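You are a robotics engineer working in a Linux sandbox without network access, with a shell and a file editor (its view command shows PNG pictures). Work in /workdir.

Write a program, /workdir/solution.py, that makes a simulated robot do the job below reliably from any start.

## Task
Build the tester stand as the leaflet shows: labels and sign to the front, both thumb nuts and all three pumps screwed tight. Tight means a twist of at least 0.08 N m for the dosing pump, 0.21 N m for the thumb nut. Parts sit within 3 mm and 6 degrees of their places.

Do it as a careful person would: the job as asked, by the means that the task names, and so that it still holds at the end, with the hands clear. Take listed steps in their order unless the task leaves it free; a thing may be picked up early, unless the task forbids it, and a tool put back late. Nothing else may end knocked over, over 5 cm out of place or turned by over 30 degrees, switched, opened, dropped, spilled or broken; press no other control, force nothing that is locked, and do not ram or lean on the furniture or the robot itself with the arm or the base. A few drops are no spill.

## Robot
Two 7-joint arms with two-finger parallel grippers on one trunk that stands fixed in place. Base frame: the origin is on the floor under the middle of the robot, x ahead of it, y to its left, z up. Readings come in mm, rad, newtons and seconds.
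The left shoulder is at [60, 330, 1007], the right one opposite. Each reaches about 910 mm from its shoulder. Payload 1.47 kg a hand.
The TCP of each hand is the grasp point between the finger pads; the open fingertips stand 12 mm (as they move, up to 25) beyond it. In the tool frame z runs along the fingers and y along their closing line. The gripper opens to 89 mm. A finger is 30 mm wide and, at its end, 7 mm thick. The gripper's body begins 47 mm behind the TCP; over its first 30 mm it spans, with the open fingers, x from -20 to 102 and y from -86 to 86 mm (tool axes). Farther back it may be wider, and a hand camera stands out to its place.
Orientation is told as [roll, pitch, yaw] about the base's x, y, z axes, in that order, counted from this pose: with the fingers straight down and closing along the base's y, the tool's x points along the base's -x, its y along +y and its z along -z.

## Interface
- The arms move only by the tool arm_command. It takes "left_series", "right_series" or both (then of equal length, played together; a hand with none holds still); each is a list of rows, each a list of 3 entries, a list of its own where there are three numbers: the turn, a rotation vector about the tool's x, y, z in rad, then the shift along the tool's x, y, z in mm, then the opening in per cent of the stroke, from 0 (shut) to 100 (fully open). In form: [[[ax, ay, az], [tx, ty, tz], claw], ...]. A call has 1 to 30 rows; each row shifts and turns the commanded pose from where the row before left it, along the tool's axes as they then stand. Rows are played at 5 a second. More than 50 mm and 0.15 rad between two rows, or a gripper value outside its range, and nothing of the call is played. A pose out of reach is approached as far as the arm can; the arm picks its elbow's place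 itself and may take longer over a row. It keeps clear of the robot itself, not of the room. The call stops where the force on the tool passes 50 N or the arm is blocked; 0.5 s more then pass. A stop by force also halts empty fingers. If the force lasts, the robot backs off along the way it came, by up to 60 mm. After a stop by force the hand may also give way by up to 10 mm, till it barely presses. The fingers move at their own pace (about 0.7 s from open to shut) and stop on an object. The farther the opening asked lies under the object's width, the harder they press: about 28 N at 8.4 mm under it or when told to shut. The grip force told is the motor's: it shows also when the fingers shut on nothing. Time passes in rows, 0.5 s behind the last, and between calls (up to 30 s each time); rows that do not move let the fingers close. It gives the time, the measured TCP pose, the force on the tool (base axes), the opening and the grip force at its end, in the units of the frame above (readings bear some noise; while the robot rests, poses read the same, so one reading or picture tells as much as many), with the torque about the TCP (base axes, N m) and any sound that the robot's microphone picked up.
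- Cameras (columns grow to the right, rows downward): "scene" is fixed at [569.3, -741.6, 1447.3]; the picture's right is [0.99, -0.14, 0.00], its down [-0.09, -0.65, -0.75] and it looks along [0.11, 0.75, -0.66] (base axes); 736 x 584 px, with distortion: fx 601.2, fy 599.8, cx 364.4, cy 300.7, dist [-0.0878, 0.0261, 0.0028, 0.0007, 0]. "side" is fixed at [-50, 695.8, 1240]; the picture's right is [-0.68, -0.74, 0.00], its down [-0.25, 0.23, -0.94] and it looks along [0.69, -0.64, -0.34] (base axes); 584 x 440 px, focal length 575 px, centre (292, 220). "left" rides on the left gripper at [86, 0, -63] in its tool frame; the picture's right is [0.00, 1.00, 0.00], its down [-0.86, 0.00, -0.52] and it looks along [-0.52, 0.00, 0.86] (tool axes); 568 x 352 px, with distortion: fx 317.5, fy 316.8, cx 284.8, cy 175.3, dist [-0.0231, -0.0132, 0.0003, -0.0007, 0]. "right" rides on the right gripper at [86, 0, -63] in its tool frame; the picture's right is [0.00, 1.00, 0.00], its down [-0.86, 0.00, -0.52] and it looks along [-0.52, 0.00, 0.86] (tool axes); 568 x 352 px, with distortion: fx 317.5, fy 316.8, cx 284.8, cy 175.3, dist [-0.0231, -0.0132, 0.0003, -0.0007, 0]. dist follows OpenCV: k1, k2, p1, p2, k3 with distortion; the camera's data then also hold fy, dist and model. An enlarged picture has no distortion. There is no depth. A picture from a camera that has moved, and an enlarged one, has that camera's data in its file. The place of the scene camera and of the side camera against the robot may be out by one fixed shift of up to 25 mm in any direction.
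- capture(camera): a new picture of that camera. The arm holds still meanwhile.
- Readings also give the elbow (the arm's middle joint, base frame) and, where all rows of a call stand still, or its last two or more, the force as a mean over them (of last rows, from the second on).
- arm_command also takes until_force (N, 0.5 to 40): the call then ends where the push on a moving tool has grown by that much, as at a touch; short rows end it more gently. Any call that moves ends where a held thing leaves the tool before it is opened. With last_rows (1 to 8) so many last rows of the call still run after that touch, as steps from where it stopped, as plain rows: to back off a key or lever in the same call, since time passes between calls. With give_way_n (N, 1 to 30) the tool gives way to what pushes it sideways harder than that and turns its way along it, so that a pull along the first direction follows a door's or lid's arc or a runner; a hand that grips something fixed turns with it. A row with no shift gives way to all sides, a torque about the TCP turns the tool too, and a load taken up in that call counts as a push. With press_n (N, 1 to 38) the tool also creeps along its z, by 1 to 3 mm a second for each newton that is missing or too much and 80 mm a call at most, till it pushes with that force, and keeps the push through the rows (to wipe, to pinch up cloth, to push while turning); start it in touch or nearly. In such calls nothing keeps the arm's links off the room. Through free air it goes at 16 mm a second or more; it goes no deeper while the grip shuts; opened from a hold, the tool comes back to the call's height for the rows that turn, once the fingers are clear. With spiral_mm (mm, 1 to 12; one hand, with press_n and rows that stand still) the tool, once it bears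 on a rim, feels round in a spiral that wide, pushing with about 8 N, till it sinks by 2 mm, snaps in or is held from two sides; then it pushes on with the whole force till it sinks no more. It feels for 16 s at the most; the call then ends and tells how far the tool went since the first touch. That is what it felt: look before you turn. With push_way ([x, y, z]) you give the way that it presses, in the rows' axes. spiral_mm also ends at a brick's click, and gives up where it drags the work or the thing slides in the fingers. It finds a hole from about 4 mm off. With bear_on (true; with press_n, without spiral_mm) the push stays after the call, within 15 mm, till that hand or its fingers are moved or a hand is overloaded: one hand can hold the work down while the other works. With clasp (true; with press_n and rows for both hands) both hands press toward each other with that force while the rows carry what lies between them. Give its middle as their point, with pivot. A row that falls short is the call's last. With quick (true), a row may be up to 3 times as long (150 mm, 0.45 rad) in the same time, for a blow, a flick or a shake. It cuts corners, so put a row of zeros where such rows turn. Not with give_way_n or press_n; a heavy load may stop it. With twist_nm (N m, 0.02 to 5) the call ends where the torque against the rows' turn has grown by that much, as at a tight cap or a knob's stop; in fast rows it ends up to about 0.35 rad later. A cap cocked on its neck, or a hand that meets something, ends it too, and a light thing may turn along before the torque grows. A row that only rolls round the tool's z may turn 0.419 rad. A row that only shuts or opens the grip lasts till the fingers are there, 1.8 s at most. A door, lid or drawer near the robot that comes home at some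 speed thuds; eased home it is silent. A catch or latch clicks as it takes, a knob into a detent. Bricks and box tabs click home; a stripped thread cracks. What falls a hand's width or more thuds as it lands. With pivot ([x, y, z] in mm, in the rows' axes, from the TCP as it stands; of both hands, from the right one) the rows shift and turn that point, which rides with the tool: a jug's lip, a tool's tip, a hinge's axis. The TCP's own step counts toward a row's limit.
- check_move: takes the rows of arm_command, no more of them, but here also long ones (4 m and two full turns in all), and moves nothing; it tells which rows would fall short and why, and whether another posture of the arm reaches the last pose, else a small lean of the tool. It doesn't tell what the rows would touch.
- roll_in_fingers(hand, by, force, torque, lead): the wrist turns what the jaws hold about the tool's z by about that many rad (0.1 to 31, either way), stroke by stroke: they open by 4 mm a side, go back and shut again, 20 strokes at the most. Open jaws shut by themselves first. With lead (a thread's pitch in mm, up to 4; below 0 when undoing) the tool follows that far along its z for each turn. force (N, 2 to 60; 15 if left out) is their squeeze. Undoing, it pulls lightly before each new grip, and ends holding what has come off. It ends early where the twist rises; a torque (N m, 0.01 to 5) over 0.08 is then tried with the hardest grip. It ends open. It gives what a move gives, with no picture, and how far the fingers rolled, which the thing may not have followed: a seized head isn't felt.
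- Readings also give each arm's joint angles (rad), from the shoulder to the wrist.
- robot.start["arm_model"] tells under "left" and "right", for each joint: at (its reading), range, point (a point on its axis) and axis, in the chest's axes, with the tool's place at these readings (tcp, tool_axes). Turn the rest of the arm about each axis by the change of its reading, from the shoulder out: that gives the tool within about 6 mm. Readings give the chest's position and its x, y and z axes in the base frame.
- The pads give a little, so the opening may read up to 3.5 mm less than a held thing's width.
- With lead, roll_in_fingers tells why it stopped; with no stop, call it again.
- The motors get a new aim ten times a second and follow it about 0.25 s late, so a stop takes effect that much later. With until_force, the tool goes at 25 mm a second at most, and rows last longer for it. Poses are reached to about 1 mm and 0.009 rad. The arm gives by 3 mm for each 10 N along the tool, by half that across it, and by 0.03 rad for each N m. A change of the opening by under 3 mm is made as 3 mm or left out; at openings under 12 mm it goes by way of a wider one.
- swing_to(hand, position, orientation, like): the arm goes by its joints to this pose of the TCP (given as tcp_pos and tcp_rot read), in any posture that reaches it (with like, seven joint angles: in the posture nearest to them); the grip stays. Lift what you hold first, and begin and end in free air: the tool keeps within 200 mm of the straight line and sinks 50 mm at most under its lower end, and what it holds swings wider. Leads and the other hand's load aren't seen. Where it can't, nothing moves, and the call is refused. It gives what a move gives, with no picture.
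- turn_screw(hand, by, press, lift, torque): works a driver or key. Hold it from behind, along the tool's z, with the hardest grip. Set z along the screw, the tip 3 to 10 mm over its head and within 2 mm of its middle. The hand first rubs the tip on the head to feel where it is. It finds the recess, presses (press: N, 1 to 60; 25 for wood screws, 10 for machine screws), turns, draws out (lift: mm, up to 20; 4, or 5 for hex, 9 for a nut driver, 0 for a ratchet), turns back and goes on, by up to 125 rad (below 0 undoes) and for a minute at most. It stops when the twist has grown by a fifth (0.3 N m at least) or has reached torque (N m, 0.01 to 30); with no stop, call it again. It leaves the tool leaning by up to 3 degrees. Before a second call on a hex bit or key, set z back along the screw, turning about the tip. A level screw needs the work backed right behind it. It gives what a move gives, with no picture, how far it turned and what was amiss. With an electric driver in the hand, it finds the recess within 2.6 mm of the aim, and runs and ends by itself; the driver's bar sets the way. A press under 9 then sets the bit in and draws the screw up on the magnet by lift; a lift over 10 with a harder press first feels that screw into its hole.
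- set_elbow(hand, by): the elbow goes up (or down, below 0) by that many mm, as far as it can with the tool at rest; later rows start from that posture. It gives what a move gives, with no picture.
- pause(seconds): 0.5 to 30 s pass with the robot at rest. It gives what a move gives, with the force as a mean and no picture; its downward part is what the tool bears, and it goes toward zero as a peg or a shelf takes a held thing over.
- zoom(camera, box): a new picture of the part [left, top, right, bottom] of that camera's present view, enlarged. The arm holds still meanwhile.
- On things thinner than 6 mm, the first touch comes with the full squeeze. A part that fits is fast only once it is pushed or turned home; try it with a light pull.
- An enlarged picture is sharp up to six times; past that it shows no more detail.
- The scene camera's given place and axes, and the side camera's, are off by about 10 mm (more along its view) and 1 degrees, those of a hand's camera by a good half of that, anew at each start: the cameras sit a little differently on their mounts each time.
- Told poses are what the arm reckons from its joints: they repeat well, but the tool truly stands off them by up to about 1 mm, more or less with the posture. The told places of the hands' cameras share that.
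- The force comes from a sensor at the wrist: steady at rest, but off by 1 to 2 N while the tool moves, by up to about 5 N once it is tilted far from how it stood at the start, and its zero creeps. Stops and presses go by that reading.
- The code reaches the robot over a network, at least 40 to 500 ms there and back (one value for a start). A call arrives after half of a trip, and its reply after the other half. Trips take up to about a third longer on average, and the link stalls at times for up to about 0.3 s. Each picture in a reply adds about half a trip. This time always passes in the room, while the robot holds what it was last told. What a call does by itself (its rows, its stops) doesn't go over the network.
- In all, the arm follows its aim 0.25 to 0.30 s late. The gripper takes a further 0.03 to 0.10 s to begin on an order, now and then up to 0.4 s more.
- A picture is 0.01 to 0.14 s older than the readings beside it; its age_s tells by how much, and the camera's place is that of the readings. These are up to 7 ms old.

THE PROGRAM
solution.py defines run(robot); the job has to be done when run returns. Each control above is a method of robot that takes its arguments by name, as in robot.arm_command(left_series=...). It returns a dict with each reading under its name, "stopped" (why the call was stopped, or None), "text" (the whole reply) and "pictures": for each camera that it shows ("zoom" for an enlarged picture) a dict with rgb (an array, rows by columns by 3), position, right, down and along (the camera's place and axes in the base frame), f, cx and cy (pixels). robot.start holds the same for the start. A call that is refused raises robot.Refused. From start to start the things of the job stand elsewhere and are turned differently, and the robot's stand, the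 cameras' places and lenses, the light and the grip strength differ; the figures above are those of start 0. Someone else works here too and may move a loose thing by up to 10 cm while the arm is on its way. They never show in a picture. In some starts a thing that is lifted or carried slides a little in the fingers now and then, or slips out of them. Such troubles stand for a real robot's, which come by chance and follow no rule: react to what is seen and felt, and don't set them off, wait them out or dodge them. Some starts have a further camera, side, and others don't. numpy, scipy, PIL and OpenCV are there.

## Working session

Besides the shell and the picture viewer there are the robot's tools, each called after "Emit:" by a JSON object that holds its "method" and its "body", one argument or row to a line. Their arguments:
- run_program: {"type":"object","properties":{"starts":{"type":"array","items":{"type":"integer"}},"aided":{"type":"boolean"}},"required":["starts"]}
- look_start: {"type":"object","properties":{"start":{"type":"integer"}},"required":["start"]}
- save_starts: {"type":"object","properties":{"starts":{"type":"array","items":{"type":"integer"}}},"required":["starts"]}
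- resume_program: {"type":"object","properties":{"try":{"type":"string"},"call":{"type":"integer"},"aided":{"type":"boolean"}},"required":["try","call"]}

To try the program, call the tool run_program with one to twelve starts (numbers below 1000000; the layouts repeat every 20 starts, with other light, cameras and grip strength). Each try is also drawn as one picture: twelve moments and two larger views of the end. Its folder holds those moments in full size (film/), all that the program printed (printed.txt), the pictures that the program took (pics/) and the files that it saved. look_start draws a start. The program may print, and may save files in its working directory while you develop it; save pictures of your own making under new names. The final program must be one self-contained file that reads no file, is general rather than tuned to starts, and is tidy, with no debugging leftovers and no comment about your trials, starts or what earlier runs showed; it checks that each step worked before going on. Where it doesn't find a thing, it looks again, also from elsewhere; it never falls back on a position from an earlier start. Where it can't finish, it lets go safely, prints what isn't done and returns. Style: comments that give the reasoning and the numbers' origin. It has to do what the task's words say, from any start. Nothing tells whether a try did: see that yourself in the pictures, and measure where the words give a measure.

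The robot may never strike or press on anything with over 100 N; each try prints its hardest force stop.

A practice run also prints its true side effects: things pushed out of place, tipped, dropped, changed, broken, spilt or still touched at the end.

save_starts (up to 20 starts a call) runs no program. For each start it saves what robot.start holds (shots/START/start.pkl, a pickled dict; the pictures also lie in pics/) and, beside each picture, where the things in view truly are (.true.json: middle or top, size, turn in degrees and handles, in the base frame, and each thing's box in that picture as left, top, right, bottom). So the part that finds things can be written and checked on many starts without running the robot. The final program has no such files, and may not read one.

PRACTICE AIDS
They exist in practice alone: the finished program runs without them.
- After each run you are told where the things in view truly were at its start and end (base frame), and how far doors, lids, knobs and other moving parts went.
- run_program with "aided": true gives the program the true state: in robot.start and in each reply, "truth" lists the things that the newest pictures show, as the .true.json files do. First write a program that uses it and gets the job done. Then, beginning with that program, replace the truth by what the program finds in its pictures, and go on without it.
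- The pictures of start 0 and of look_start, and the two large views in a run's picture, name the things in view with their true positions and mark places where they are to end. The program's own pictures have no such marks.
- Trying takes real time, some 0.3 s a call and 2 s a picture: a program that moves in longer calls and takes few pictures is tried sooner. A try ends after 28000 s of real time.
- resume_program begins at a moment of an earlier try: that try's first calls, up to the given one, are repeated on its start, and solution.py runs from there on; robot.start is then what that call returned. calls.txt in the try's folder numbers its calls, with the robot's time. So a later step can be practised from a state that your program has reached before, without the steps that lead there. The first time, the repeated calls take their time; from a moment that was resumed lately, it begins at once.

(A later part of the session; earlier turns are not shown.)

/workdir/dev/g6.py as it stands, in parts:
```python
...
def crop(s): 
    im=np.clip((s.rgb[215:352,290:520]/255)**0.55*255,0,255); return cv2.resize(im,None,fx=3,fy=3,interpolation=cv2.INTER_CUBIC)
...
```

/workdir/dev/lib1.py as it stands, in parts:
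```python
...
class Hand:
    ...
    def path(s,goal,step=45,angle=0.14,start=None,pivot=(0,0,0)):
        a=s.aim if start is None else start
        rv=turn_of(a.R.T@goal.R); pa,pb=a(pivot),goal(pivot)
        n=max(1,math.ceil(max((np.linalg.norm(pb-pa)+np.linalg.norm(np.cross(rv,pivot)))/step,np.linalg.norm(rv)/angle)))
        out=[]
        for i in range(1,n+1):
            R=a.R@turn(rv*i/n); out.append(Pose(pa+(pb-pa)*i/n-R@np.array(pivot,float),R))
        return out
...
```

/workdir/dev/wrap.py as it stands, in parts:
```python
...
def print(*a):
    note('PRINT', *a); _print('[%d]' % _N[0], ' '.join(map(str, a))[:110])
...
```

Emit:
{"method": "run_program", "body": {
  "starts": [166,167,168,169,170,171,172,173,174,175,176,177]
}}

```text
start 166: the program ran to its end; ended at 1207 s after 496 calls; force stops 0; side effects: none; picture: runs/086_start166/film.png
truly, at the start (base frame, mm): tester bottle middle [546.0, 298.0, 792.0], turned -83.0 degrees; tester bottle middle [557.0, 398.0, 792.0], turned -137.0 degrees; tester bottle middle [614.0, 252.0, 792.0], turned -84.0 degrees; locking plate middle [685.0, 330.0, 758.0], turned -90.0 degrees; drip tray middle [639.0, -278.0, 749.0], turned -70.0 degrees; tester sign middle [770.0, 290.0, 841.0], turned -90.0 degrees; dosing pump middle [748.0, -230.0, 812.0], turned -90.0 degrees; dosing pump middle [748.0, -300.0, 812.0], turned -90.0 degrees; dosing pump middle [748.0, -370.0, 812.0], turned -90.0 degrees; thumb nut middle [555.0, -186.0, 748.0], turned -60.0 degrees; thumb nut middle [533.0, -315.0, 748.0], turned -65.0 degrees; tester stand base middle [700.0, 0.0, 801.0], turned -90.0 degrees
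truly, at the end (base frame, mm): tester bottle middle [710.0, 72.0, 806.0], turned -91.0 degrees; tester bottle middle [710.0, 0.0, 806.0], turned -91.0 degrees; tester bottle middle [710.0, -72.0, 806.0], turned -91.0 degrees; locking plate middle [710.0, 0.0, 839.0], turned -90.0 degrees; drip tray middle [659.0, 0.0, 763.0], turned -90.0 degrees; tester sign middle [756.0, 0.0, 849.0], turned -90.0 degrees; dosing pump middle [703.0, 72.0, 827.0], turned -92.0 degrees; dosing pump middle [703.0, 0.0, 827.0], turned -88.0 degrees; dosing pump middle [703.0, -72.0, 827.0], turned -93.0 degrees; thumb nut middle [710.0, 126.0, 850.0], turned -63.0 degrees; thumb nut middle [710.0, -126.0, 850.0], turned -94.0 degrees
trouble: the thumb nut is not where it was
The stand is built.

start 167: the program ran to its end; ended at 1404 s after 629 calls; force stops 0; side effects: none; picture: runs/086_start167/film.png
truly, at the start (base frame, mm): tester bottle middle [594.0, 295.0, 792.0], turned -61.0 degrees; tester bottle middle [575.0, 397.0, 792.0], turned -75.0 degrees; tester bottle middle [591.0, 191.0, 792.0], turned -93.0 degrees; locking plate middle [685.0, 330.0, 758.0], turned -90.0 degrees; drip tray middle [677.0, -334.0, 749.0], turned -94.0 degrees; tester sign middle [770.0, 290.0, 841.0], turned -90.0 degrees; dosing pump middle [748.0, -230.0, 812.0], turned -90.0 degrees; dosing pump middle [748.0, -300.0, 812.0], turned -90.0 degrees; dosing pump middle [748.0, -370.0, 812.0], turned -90.0 degrees; thumb nut middle [558.0, -221.0, 748.0], turned -102.0 degrees; thumb nut middle [585.0, -284.0, 748.0], turned -68.0 degrees
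truly, at the end (base frame, mm): tester bottle middle [710.0, 71.0, 806.0], turned -92.0 degrees; tester bottle middle [710.0, 0.0, 806.0], turned -91.0 degrees; tester bottle middle [710.0, -73.0, 806.0], turned -91.0 degrees; locking plate middle [711.0, -1.0, 839.0], turned -90.0 degrees; drip tray middle [660.0, -1.0, 763.0], turned -90.0 degrees; tester sign middle [757.0, -1.0, 849.0], turned -90.0 degrees; dosing pump middle [703.0, 72.0, 827.0], turned -93.0 degrees; dosing pump middle [703.0, -1.0, 827.0], turned -87.0 degrees; dosing pump middle [703.0, -72.0, 827.0], turned -92.0 degrees; thumb nut middle [710.0, 125.0, 850.0], turned -35.0 degrees; thumb nut middle [710.0, -127.0, 850.0], turned -79.0 degrees
trouble: the left hand stopped: stopped in row 9 (left hand): the held thing left the tool; the commanded pose is now the measured one
The stand is built.

start 168: the program ran to its end; ended at 1500 s after 604 calls; force stops 0; side effects: none; picture: runs/086_start168/film.png
truly, at the start (base frame, mm): tester bottle middle [568.0, 293.0, 792.0], turned -95.0 degrees; tester bottle middle [571.0, 422.0, 792.0], turned -112.0 degrees; tester bottle middle [606.0, 198.0, 792.0], turned -80.0 degrees; locking plate middle [685.0, 330.0, 758.0], turned -90.0 degrees; drip tray middle [634.0, -264.0, 749.0], turned -99.0 degrees; tester sign middle [770.0, 290.0, 841.0], turned -90.0 degrees; dosing pump middle [748.0, -230.0, 812.0], turned -90.0 degrees; dosing pump middle [748.0, -300.0, 812.0], turned -90.0 degrees; dosing pump middle [748.0, -370.0, 812.0], turned -90.0 degrees; thumb nut middle [536.0, -256.0, 748.0], turned -116.0 degrees; thumb nut middle [565.0, -336.0, 748.0], turned -87.0 degrees; tester stand base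 middle [700.0, 0.0, 801.0], turned -90.0 degrees
truly, at the end (base frame, mm): tester bottle middle [710.0, 72.0, 806.0], turned -92.0 degrees; tester bottle middle [710.0, 0.0, 806.0], turned -91.0 degrees; tester bottle middle [710.0, -72.0, 806.0], turned -92.0 degrees; locking plate middle [711.0, -1.0, 839.0], turned -90.0 degrees; drip tray middle [660.0, -1.0, 763.0], turned -90.0 degrees; tester sign middle [757.0, 0.0, 849.0], turned -90.0 degrees; dosing pump middle [704.0, 72.0, 827.0], turned -92.0 degrees; dosing pump middle [704.0, 0.0, 827.0], turned -89.0 degrees; dosing pump middle [703.0, -73.0, 827.0], turned -87.0 degrees; thumb nut middle [711.0, 126.0, 850.0], turned 170.0 degrees; thumb nut middle [710.0, -126.0, 850.0], turned -120.0 degrees
trouble: the right hand stopped: stopped in row 15 (right hand): the held thing left the tool; the commanded pose is now the measured one
trouble: the left hand stopped: stopped in row 10 (left hand): the held thing left the tool; the commanded pose is now the measured one
trouble: the left hand stopped: stopped in row 8 (left hand): the held thing left the tool; the commanded pose is now the measured one
The stand is built.

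start 169: the program ran to its end; ended at 1374 s after 602 calls; force stops 0; side effects: none; picture: runs/086_start169/film.png
truly, at the start (base frame, mm): tester bottle middle [562.0, 318.0, 792.0], turned -97.0 degrees; tester bottle middle [563.0, 417.0, 792.0], turned -112.0 degrees; tester bottle middle [568.0, 149.0, 792.0], turned -98.0 degrees; locking plate middle [685.0, 330.0, 758.0], turned -90.0 degrees; drip tray middle [668.0, -313.0, 749.0], turned -89.0 degrees; tester sign middle [770.0, 290.0, 841.0], turned -90.0 degrees; dosing pump middle [748.0, -230.0, 812.0], turned -90.0 degrees; dosing pump middle [748.0, -300.0, 812.0], turned -90.0 degrees; dosing pump middle [748.0, -370.0, 812.0], turned -90.0 degrees; thumb nut middle [563.0, -177.0, 748.0], turned -124.0 degrees; thumb nut middle [554.0, -309.0, 748.0], turned -112.0 degrees; tester stand base middle [700.0, 0.0, 801.0], turned -90.0 degrees
truly, at the end (base frame, mm): tester bottle middle [710.0, 72.0, 806.0], turned -92.0 degrees; tester bottle middle [710.0, 0.0, 806.0], turned -91.0 degrees; tester bottle middle [710.0, -72.0, 806.0], turned -92.0 degrees; locking plate middle [711.0, -2.0, 839.0], turned -90.0 degrees; drip tray middle [660.0, 0.0, 763.0], turned -90.0 degrees; tester sign middle [757.0, 0.0, 849.0], turned -90.0 degrees; dosing pump middle [703.0, 72.0, 827.0], turned -91.0 degrees; dosing pump middle [703.0, 0.0, 827.0], turned -90.0 degrees; dosing pump middle [703.0, -72.0, 827.0], turned -92.0 degrees; thumb nut middle [710.0, 126.0, 850.0], turned -147.0 degrees; thumb nut middle [710.0, -126.0, 850.0], turned -127.0 degrees
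The stand is built.

start 170: the program ran to its end; ended at 1158 s after 516 calls; force stops 0; side effects: none; picture: runs/086_start170/film.png
truly, at the start (base frame, mm): tester bottle middle [546.0, 310.0, 792.0], turned -98.0 degrees; tester bottle middle [575.0, 417.0, 792.0], turned -125.0 degrees; tester bottle middle [574.0, 198.0, 792.0], turned -82.0 degrees; locking plate middle [685.0, 330.0, 758.0], turned -90.0 degrees; drip tray middle [643.0, -266.0, 749.0], turned -96.0 degrees; tester sign middle [770.0, 290.0, 841.0], turned -90.0 degrees; dosing pump middle [748.0, -230.0, 812.0], turned -90.0 degrees; dosing pump middle [748.0, -300.0, 812.0], turned -90.0 degrees; dosing pump middle [748.0, -370.0, 812.0], turned -90.0 degrees; thumb nut middle [580.0, -205.0, 748.0], turned -103.0 degrees; thumb nut middle [540.0, -260.0, 748.0], turned -112.0 degrees
truly, at the end (base frame, mm): tester bottle middle [710.0, 72.0, 806.0], turned -92.0 degrees; tester bottle middle [710.0, 0.0, 806.0], turned -91.0 degrees; tester bottle middle [710.0, -72.0, 806.0], turned -92.0 degrees; locking plate middle [710.0, -1.0, 839.0], turned -90.0 degrees; drip tray middle [659.0, 1.0, 763.0], turned -90.0 degrees; tester sign middle [757.0, 0.0, 849.0], turned -90.0 degrees; dosing pump middle [703.0, 72.0, 827.0], turned -89.0 degrees; dosing pump middle [703.0, 0.0, 827.0], turned -89.0 degrees; dosing pump middle [703.0, -72.0, 827.0], turned -93.0 degrees; thumb nut middle [710.0, 126.0, 850.0], turned -124.0 degrees; thumb nut middle [710.0, -126.0, 850.0], turned -141.0 degrees
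trouble: the left arm can't swing there: it found no way there; nothing moved
The stand is built.

start 171: the program ran to its end; ended at 1300 s after 585 calls; force stops 0; side effects: none; picture: runs/086_start171/film.png
truly, at the start (base frame, mm): tester bottle middle [582.0, 298.0, 792.0], turned -103.0 degrees; tester bottle middle [546.0, 394.0, 792.0], turned -86.0 degrees; tester bottle middle [571.0, 140.0, 792.0], turned -90.0 degrees; locking plate middle [685.0, 330.0, 758.0], turned -90.0 degrees; drip tray middle [672.0, -257.0, 749.0], turned -88.0 degrees; tester sign middle [770.0, 290.0, 841.0], turned -90.0 degrees; dosing pump middle [748.0, -230.0, 812.0], turned -90.0 degrees; dosing pump middle [748.0, -300.0, 812.0], turned -90.0 degrees; dosing pump middle [748.0, -370.0, 812.0], turned -90.0 degrees; thumb nut middle [585.0, -216.0, 748.0], turned -67.0 degrees; thumb nut middle [556.0, -266.0, 748.0], turned -85.0 degrees; tester stand base middle [700.0, 0.0, 801.0], turned -90.0 degrees
truly, at the end (base frame, mm): tester bottle middle [710.0, 72.0, 806.0], turned -92.0 degrees; tester bottle middle [710.0, 0.0, 806.0], turned -91.0 degrees; tester bottle middle [710.0, -72.0, 806.0], turned -92.0 degrees; locking plate middle [711.0, -1.0, 839.0], turned -90.0 degrees; drip tray middle [660.0, 1.0, 763.0], turned -90.0 degrees; tester sign middle [757.0, 0.0, 849.0], turned -90.0 degrees; dosing pump middle [703.0, 72.0, 827.0], turned -92.0 degrees; dosing pump middle [703.0, 0.0, 827.0], turned -92.0 degrees; dosing pump middle [703.0, -72.0, 827.0], turned -88.0 degrees; thumb nut middle [710.0, 126.0, 850.0], turned -80.0 degrees; thumb nut middle [710.0, -126.0, 850.0], turned -98.0 degrees
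The stand is built.

start 172: the program ran to its end; ended at 1249 s after 523 calls; force stops 0; side effects: none; picture: runs/086_start172/film.png
truly, at the start (base frame, mm): tester bottle middle [564.0, 304.0, 792.0], turned -64.0 degrees; tester bottle middle [574.0, 433.0, 792.0], turned -112.0 degrees; tester bottle middle [596.0, 191.0, 792.0], turned -102.0 degrees; locking plate middle [685.0, 330.0, 758.0], turned -90.0 degrees; drip tray middle [681.0, -312.0, 749.0], turned -92.0 degrees; tester sign middle [770.0, 290.0, 841.0], turned -90.0 degrees; dosing pump middle [748.0, -230.0, 812.0], turned -90.0 degrees; dosing pump middle [748.0, -300.0, 812.0], turned -90.0 degrees; dosing pump middle [748.0, -370.0, 812.0], turned -90.0 degrees; thumb nut middle [565.0, -232.0, 748.0], turned -117.0 degrees; thumb nut middle [524.0, -281.0, 748.0], turned -88.0 degrees; tester stand base middle [700.0, 0.0, 801.0], turned -90.0 degrees
truly, at the end (base frame, mm): tester bottle middle [710.0, 71.0, 806.0], turned -92.0 degrees; tester bottle middle [710.0, 0.0, 806.0], turned -92.0 degrees; tester bottle middle [710.0, -73.0, 806.0], turned -92.0 degrees; locking plate middle [709.0, -1.0, 839.0], turned 90.0 degrees; drip tray middle [659.0, -1.0, 763.0], turned -90.0 degrees; tester sign middle [757.0, -1.0, 849.0], turned -90.0 degrees; dosing pump middle [703.0, 71.0, 827.0], turned -89.0 degrees; dosing pump middle [703.0, 0.0, 827.0], turned -92.0 degrees; dosing pump middle [703.0, -72.0, 827.0], turned -93.0 degrees; thumb nut middle [710.0, 125.0, 850.0], turned -142.0 degrees; thumb nut middle [709.0, -127.0, 850.0], turned -107.0 degrees
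trouble: the fingers shut to 52.8 mm on the locking plate
The stand is built.

start 173: the program ran to its end; ended at 1480 s after 661 calls; force stops 0; side effects: none; picture: runs/086_start173/film.png
truly, at the start (base frame, mm): tester bottle middle [556.0, 307.0, 792.0], turned -67.0 degrees; tester bottle middle [563.0, 403.0, 792.0], turned -116.0 degrees; tester bottle middle [558.0, 123.0, 792.0], turned -114.0 degrees; locking plate middle [685.0, 330.0, 758.0], turned -90.0 degrees; drip tray middle [652.0, -301.0, 749.0], turned -88.0 degrees; tester sign middle [770.0, 290.0, 841.0], turned -90.0 degrees; dosing pump middle [748.0, -230.0, 812.0], turned -90.0 degrees; dosing pump middle [748.0, -300.0, 812.0], turned -90.0 degrees; dosing pump middle [748.0, -370.0, 812.0], turned -90.0 degrees; thumb nut middle [576.0, -226.0, 748.0], turned -114.0 degrees; thumb nut middle [531.0, -307.0, 748.0], turned -97.0 degrees; tester stand base middle [700.0, 0.0, 801.0], turned -90.0 degrees
truly, at the end (base frame, mm): tester bottle middle [710.0, 72.0, 806.0], turned -92.0 degrees; tester bottle middle [710.0, 0.0, 806.0], turned -90.0 degrees; tester bottle middle [710.0, -72.0, 806.0], turned -92.0 degrees; locking plate middle [711.0, -1.0, 839.0], turned -90.0 degrees; drip tray middle [659.0, 1.0, 763.0], turned 90.0 degrees; tester sign middle [757.0, -1.0, 849.0], turned -90.0 degrees; dosing pump middle [703.0, 72.0, 827.0], turned -89.0 degrees; dosing pump middle [703.0, 0.0, 827.0], turned -89.0 degrees; dosing pump middle [703.0, -72.0, 827.0], turned -93.0 degrees; thumb nut middle [710.0, 126.0, 850.0], turned -123.0 degrees; thumb nut middle [710.0, -126.0, 850.0], turned -129.0 degrees
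trouble: the right hand stopped: stopped in row 5 (right hand): the held thing left the tool; the commanded pose is now the measured one
trouble: the orange bottle has slid in the fingers
trouble: the left hand stopped: stopped in row 9 (left hand): the held thing left the tool; the commanded pose is now the measured one
The stand is built.

start 174: the program ran to its end; ended at 1099 s after 500 calls; force stops 0; side effects: none; picture: runs/086_start174/film.png
truly, at the start (base frame, mm): tester bottle middle [592.0, 315.0, 792.0], turned -90.0 degrees; tester bottle middle [554.0, 395.0, 792.0], turned -131.0 degrees; tester bottle middle [561.0, 223.0, 792.0], turned -71.0 degrees; locking plate middle [685.0, 330.0, 758.0], turned -90.0 degrees; drip tray middle [653.0, -332.0, 749.0], turned -94.0 degrees; tester sign middle [770.0, 290.0, 841.0], turned -90.0 degrees; dosing pump middle [748.0, -230.0, 812.0], turned -90.0 degrees; dosing pump middle [748.0, -300.0, 812.0], turned -90.0 degrees; dosing pump middle [748.0, -370.0, 812.0], turned -90.0 degrees; thumb nut middle [589.0, -239.0, 748.0], turned -58.0 degrees; thumb nut middle [538.0, -299.0, 748.0], turned -91.0 degrees
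truly, at the end (base frame, mm): tester bottle middle [710.0, 72.0, 806.0], turned -92.0 degrees; tester bottle middle [710.0, 0.0, 806.0], turned -92.0 degrees; tester bottle middle [710.0, -72.0, 806.0], turned -92.0 degrees; locking plate middle [711.0, -1.0, 839.0], turned -90.0 degrees; drip tray middle [660.0, 0.0, 763.0], turned -90.0 degrees; tester sign middle [757.0, -1.0, 849.0], turned -90.0 degrees; dosing pump middle [703.0, 72.0, 827.0], turned -92.0 degrees; dosing pump middle [703.0, 0.0, 827.0], turned -91.0 degrees; dosing pump middle [703.0, -72.0, 827.0], turned -92.0 degrees; thumb nut middle [710.0, 126.0, 850.0], turned -80.0 degrees; thumb nut middle [710.0, -126.0, 850.0], turned -120.0 degrees
The stand is built.

start 175: the program ran to its end; ended at 1285 s after 591 calls; force stops 0; side effects: none; picture: runs/086_start175/film.png
truly, at the start (base frame, mm): tester bottle middle [586.0, 317.0, 792.0], turned -107.0 degrees; tester bottle middle [552.0, 394.0, 792.0], turned -83.0 degrees; tester bottle middle [563.0, 150.0, 792.0], turned -84.0 degrees; locking plate middle [685.0, 330.0, 758.0], turned -90.0 degrees; drip tray middle [678.0, -286.0, 749.0], turned -92.0 degrees; tester sign middle [770.0, 290.0, 841.0], turned -90.0 degrees; dosing pump middle [748.0, -230.0, 812.0], turned -90.0 degrees; dosing pump middle [748.0, -300.0, 812.0], turned -90.0 degrees; dosing pump middle [748.0, -370.0, 812.0], turned -90.0 degrees; thumb nut middle [532.0, -169.0, 748.0], turned -125.0 degrees; thumb nut middle [598.0, -239.0, 748.0], turned -72.0 degrees; tester stand base middle [700.0, 0.0, 801.0], turned -90.0 degrees
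truly, at the end (base frame, mm): tester bottle middle [710.0, 71.0, 806.0], turned -92.0 degrees; tester bottle middle [710.0, 0.0, 806.0], turned -91.0 degrees; tester bottle middle [710.0, -73.0, 806.0], turned -92.0 degrees; locking plate middle [710.0, -2.0, 839.0], turned -90.0 degrees; drip tray middle [659.0, -1.0, 763.0], turned -90.0 degrees; tester sign middle [757.0, 0.0, 849.0], turned -90.0 degrees; dosing pump middle [703.0, 72.0, 827.0], turned -93.0 degrees; dosing pump middle [703.0, 0.0, 827.0], turned -92.0 degrees; dosing pump middle [703.0, -72.0, 827.0], turned -93.0 degrees; thumb nut middle [710.0, 125.0, 850.0], turned -137.0 degrees; thumb nut middle [710.0, -127.0, 850.0], turned -37.0 degrees
trouble: the thumb nut is not where it was
trouble: the right hand stopped: stopped in row 6 (right hand): the held thing left the tool; the commanded pose is now the measured one
trouble: the fingers met something above the dosing pump
The stand is built.

start 176: the program ran to its end; ended at 1026 s after 471 calls; force stops 0; side effects: none; picture: runs/086_start176/film.png
truly, at the start (base frame, mm): tester bottle middle [578.0, 288.0, 792.0], turned -100.0 degrees; tester bottle middle [595.0, 357.0, 792.0], turned -98.0 degrees; tester bottle middle [583.0, 154.0, 792.0], turned -88.0 degrees; locking plate middle [685.0, 330.0, 758.0], turned -90.0 degrees; drip tray middle [680.0, -269.0, 749.0], turned -89.0 degrees; tester sign middle [770.0, 290.0, 841.0], turned -90.0 degrees; dosing pump middle [748.0, -230.0, 812.0], turned -90.0 degrees; dosing pump middle [748.0, -300.0, 812.0], turned -90.0 degrees; dosing pump middle [748.0, -370.0, 812.0], turned -90.0 degrees; thumb nut middle [541.0, -176.0, 748.0], turned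 -105.0 degrees; thumb nut middle [581.0, -315.0, 748.0], turned -68.0 degrees; tester stand base middle [700.0, 0.0, 801.0], turned -90.0 degrees
truly, at the end (base frame, mm): tester bottle middle [710.0, 72.0, 806.0], turned -92.0 degrees; tester bottle middle [710.0, 0.0, 806.0], turned -91.0 degrees; tester bottle middle [710.0, -72.0, 806.0], turned -92.0 degrees; locking plate middle [711.0, -1.0, 839.0], turned -90.0 degrees; drip tray middle [659.0, 0.0, 763.0], turned -90.0 degrees; tester sign middle [757.0, 0.0, 849.0], turned -90.0 degrees; dosing pump middle [703.0, 72.0, 827.0], turned -89.0 degrees; dosing pump middle [703.0, 0.0, 827.0], turned -92.0 degrees; dosing pump middle [703.0, -72.0, 827.0], turned -92.0 degrees; thumb nut middle [710.0, 126.0, 850.0], turned -142.0 degrees; thumb nut middle [710.0, -126.0, 850.0], turned -101.0 degrees
The stand is built.

start 177: the program ran to its end; ended at 1466 s after 621 calls; force stops 0; side effects: none; picture: runs/086_start177/film.png
truly, at the start (base frame, mm): tester bottle middle [595.0, 301.0, 792.0], turned -98.0 degrees; tester bottle middle [594.0, 372.0, 792.0], turned -114.0 degrees; tester bottle middle [558.0, 213.0, 792.0], turned -78.0 degrees; locking plate middle [685.0, 330.0, 758.0], turned -90.0 degrees; drip tray middle [620.0, -292.0, 749.0], turned -93.0 degrees; tester sign middle [770.0, 290.0, 841.0], turned -90.0 degrees; dosing pump middle [748.0, -230.0, 812.0], turned -90.0 degrees; dosing pump middle [748.0, -300.0, 812.0], turned -90.0 degrees; dosing pump middle [748.0, -370.0, 812.0], turned -90.0 degrees; thumb nut middle [541.0, -251.0, 748.0], turned -91.0 degrees; thumb nut middle [555.0, -326.0, 748.0], turned -90.0 degrees; tester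 stand base middle [700.0, 0.0, 801.0], turned -90.0 degrees
truly, at the end (base frame, mm): tester bottle middle [710.0, 72.0, 806.0], turned -92.0 degrees; tester bottle middle [710.0, 0.0, 806.0], turned -92.0 degrees; tester bottle middle [710.0, -72.0, 806.0], turned -92.0 degrees; locking plate middle [711.0, -1.0, 839.0], turned -90.0 degrees; drip tray middle [659.0, 1.0, 763.0], turned -90.0 degrees; tester sign middle [757.0, 0.0, 849.0], turned -90.0 degrees; dosing pump middle [704.0, 72.0, 827.0], turned -92.0 degrees; dosing pump middle [703.0, 0.0, 827.0], turned -88.0 degrees; dosing pump middle [703.0, -72.0, 827.0], turned -93.0 degrees; thumb nut middle [710.0, 126.0, 850.0], turned -120.0 degrees; thumb nut middle [710.0, -126.0, 850.0], turned 165.0 degrees
trouble: the fingers shut to 14.8 mm on the thumb nut
The stand is built.
```

```bash
cd /workdir; cp solution.py dev/old/final_086.py; ls runs/086_start170 runs/086_start170/film; ls runs/086_start170/pics | tail -3; grep -n "swing_to" runs/086_start170/calls.txt; python3 - <<'EOF'
from PIL import Image, ImageDraw
import glob
ims=[]
for s in range(166,178):
    f=Image.open(f'runs/086_start{s}/film.png'); print(s,f.size,end='; ')
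    ims.append((s,f.crop((0,600,640,1000))))
W=Image.new('RGB',(640*3,400*4))
for k,(s,im) in enumerate(ims):
    W.paste(im,(640*(k%3),400*(k//3))); ImageDraw.Draw(W).text((640*(k%3)+4,400*(k//3)+4),str(s),fill='white')
W.save('/tmp/ends.png')
EOF
```

```text
runs/086_start170:
calls.txt
film
film.png
pics
printed.txt
solution.py

runs/086_start170/film:
00_0s.png
01_50s.png
02_100s.png
03_127s.png
04_187s.png
05_267s.png
06_372s.png
07_524s.png
08_725s.png
09_846s.png
10_993s.png
11_1158s.png
566_left.png
569_left.json
569_left.png
1:1 1.9 s swing_to
4:4 4.7 s swing_to
122:122 271.4 s swing_to
204:204 452.3 s swing_to
166 (1280, 1000); 167 (1280, 1000); 168 (1280, 1000); 169 (1280, 1000); 170 (1280, 1000); 171 (1280, 1000); 172 (1280, 1000); 173 (1280, 1000); 174 (1280, 1000); 175 (1280, 1000); 176 (1280, 1000); 177 (1280, 1000); 
```

View /tmp/ends.png

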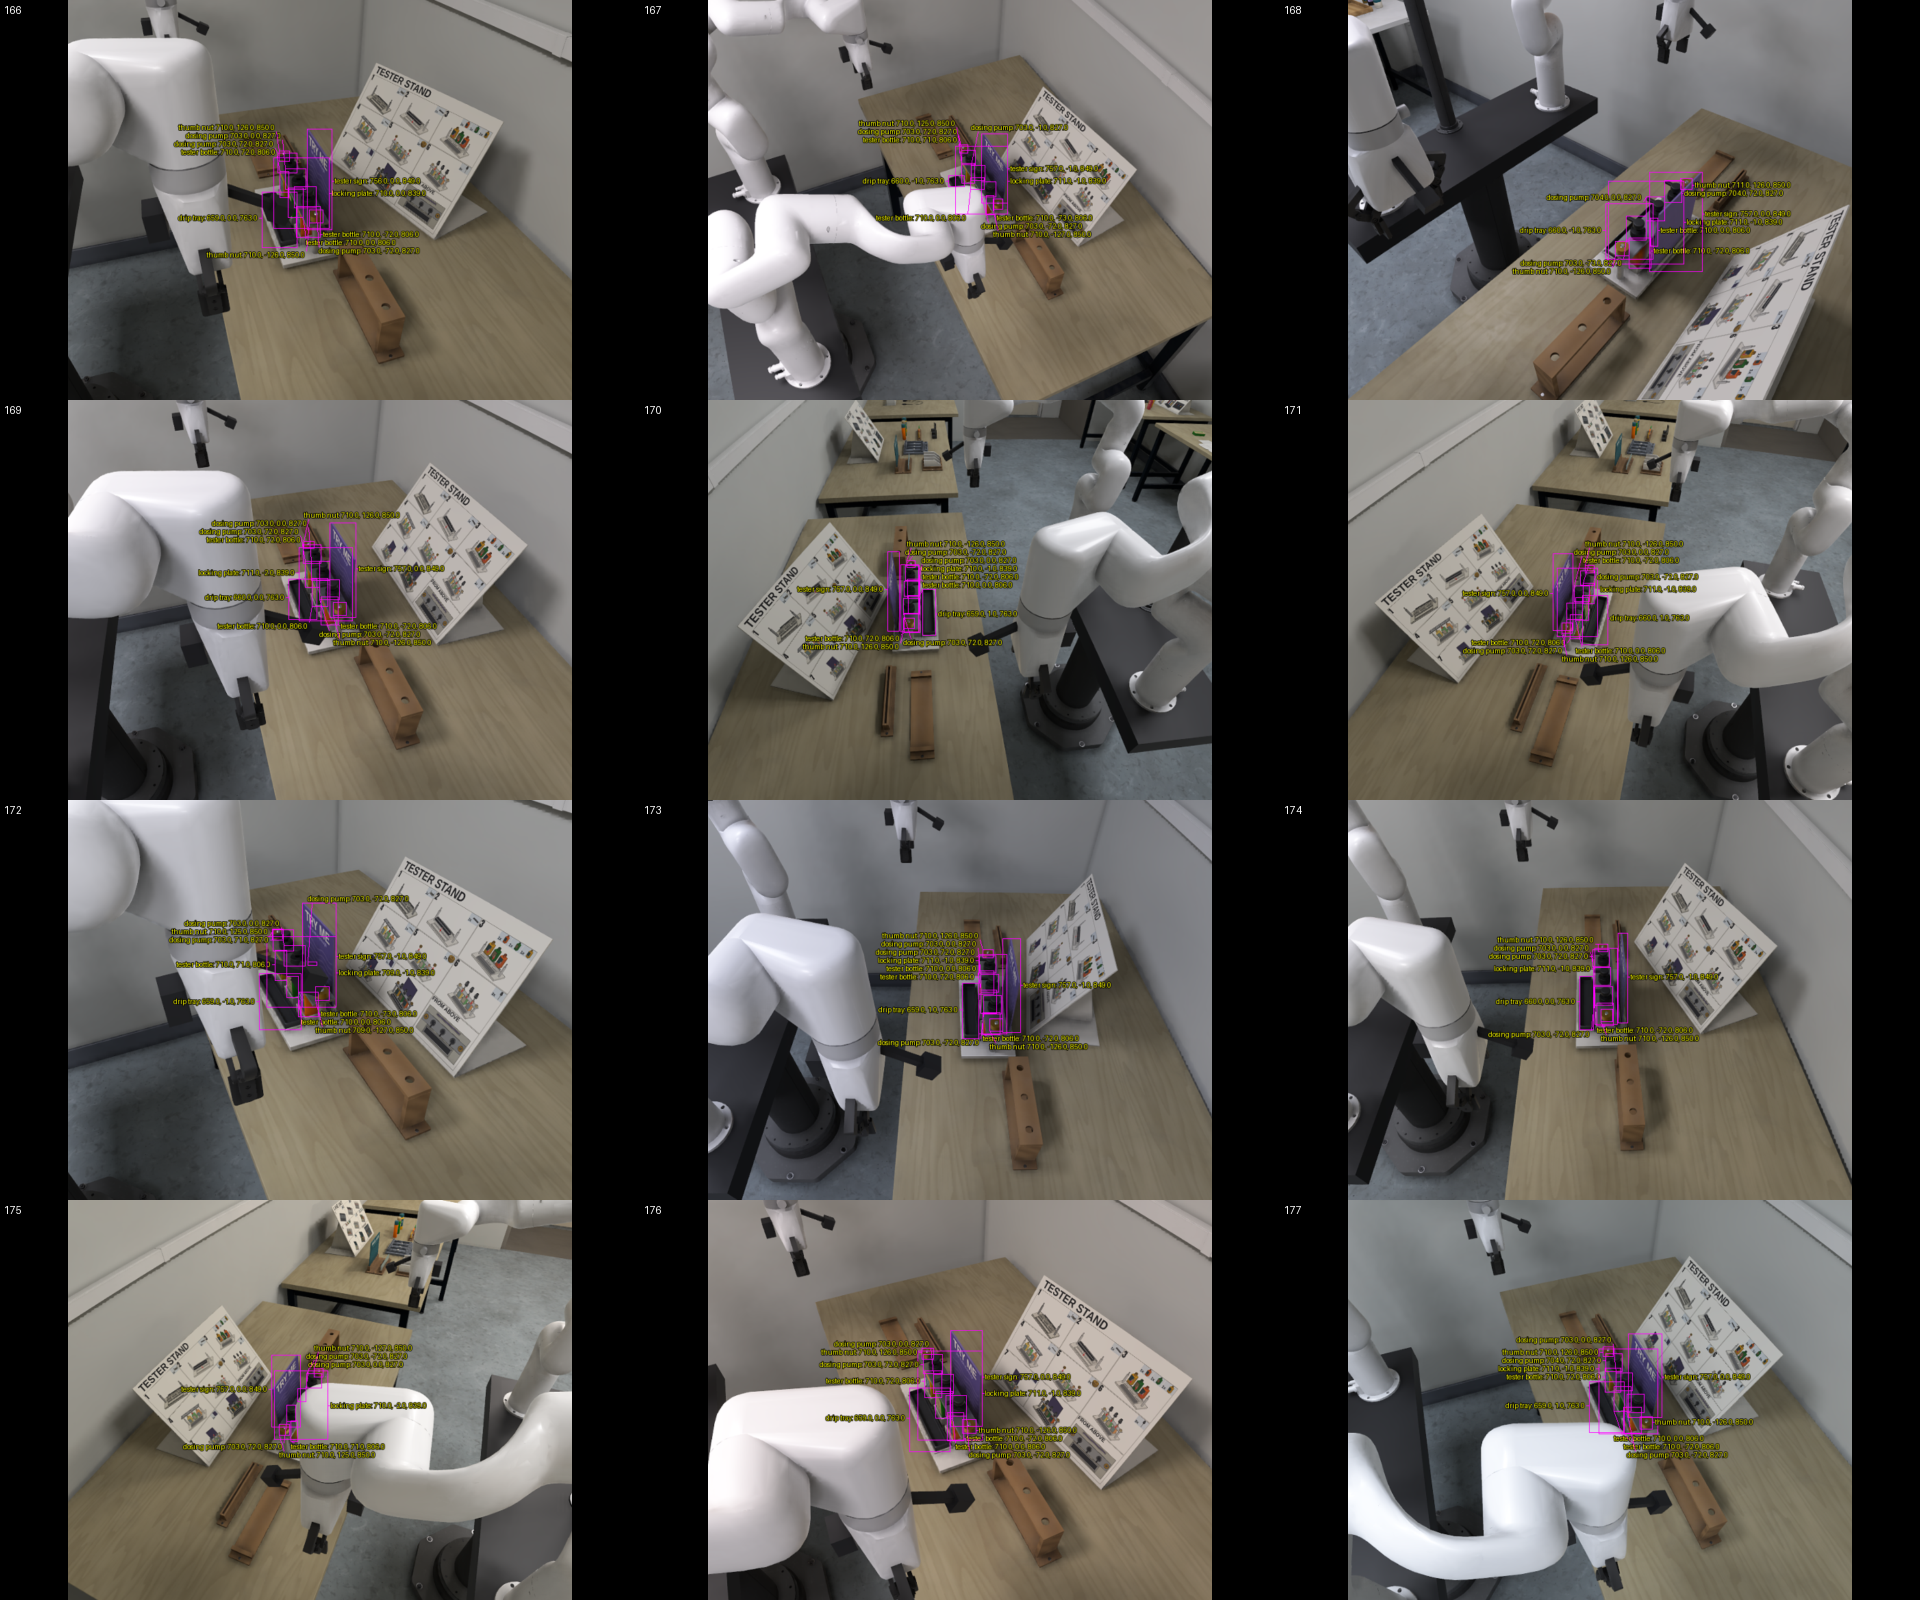

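```bash
cd /workdir; cat > dev/fronts.py <<'EOF'
import sys,glob,os
from PIL import Image, ImageDraw
run=sys.argv[1]
ds=sorted(glob.glob(f'/workdir/runs/{run}_start*'))
W=Image.new('RGB',(568*3,352*-(-len(ds)//3)))
for k,d in enumerate(ds):
    p=sorted([f for f in glob.glob(d+'/pics/*.png') if f.endswith(('left.png','right.png'))],key=lambda f:int(os.path.basename(f).split('_')[0]))[-1]
    W.paste(Image.open(p).rotate(180),(568*(k%3),352*(k//3))); ImageDraw.Draw(W).text((568*(k%3)+4,352*(k//3)+4),d[-3:]+' '+os.path.basename(p),fill='red')
W.save('/tmp/fronts.png')
EOF
python3 dev/fronts.py 086; sed -n '112,128p;196,208p' runs/086_start170/calls.txt | tr '\n' ';'
```

```text
112 249.2 s arm_command;113 251.9 s arm_command;114 252.9 s arm_command;115 254.4 s arm_command;116 255.4 s arm_command;117 257.1 s arm_command;118 260.6 s arm_command;119 260.7 s capture;120 267.0 s arm_command;121 268.3 s arm_command;122 271.4 s swing_to;123 273.5 s arm_command;124 273.6 s capture;125 275.0 s arm_command;126 276.0 s arm_command;127 279.7 s arm_command;128 280.9 s arm_command;196 432.3 s arm_command;197 434.1 s arm_command;198 435.1 s arm_command;199 436.6 s arm_command;200 442.5 s arm_command;201 443.6 s arm_command;202 445.2 s arm_command;203 447.9 s arm_command;204 452.3 s swing_to;205 458.2 s arm_command;206 458.4 s capture;207 465.6 s arm_command;208 466.7 s arm_command;
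```

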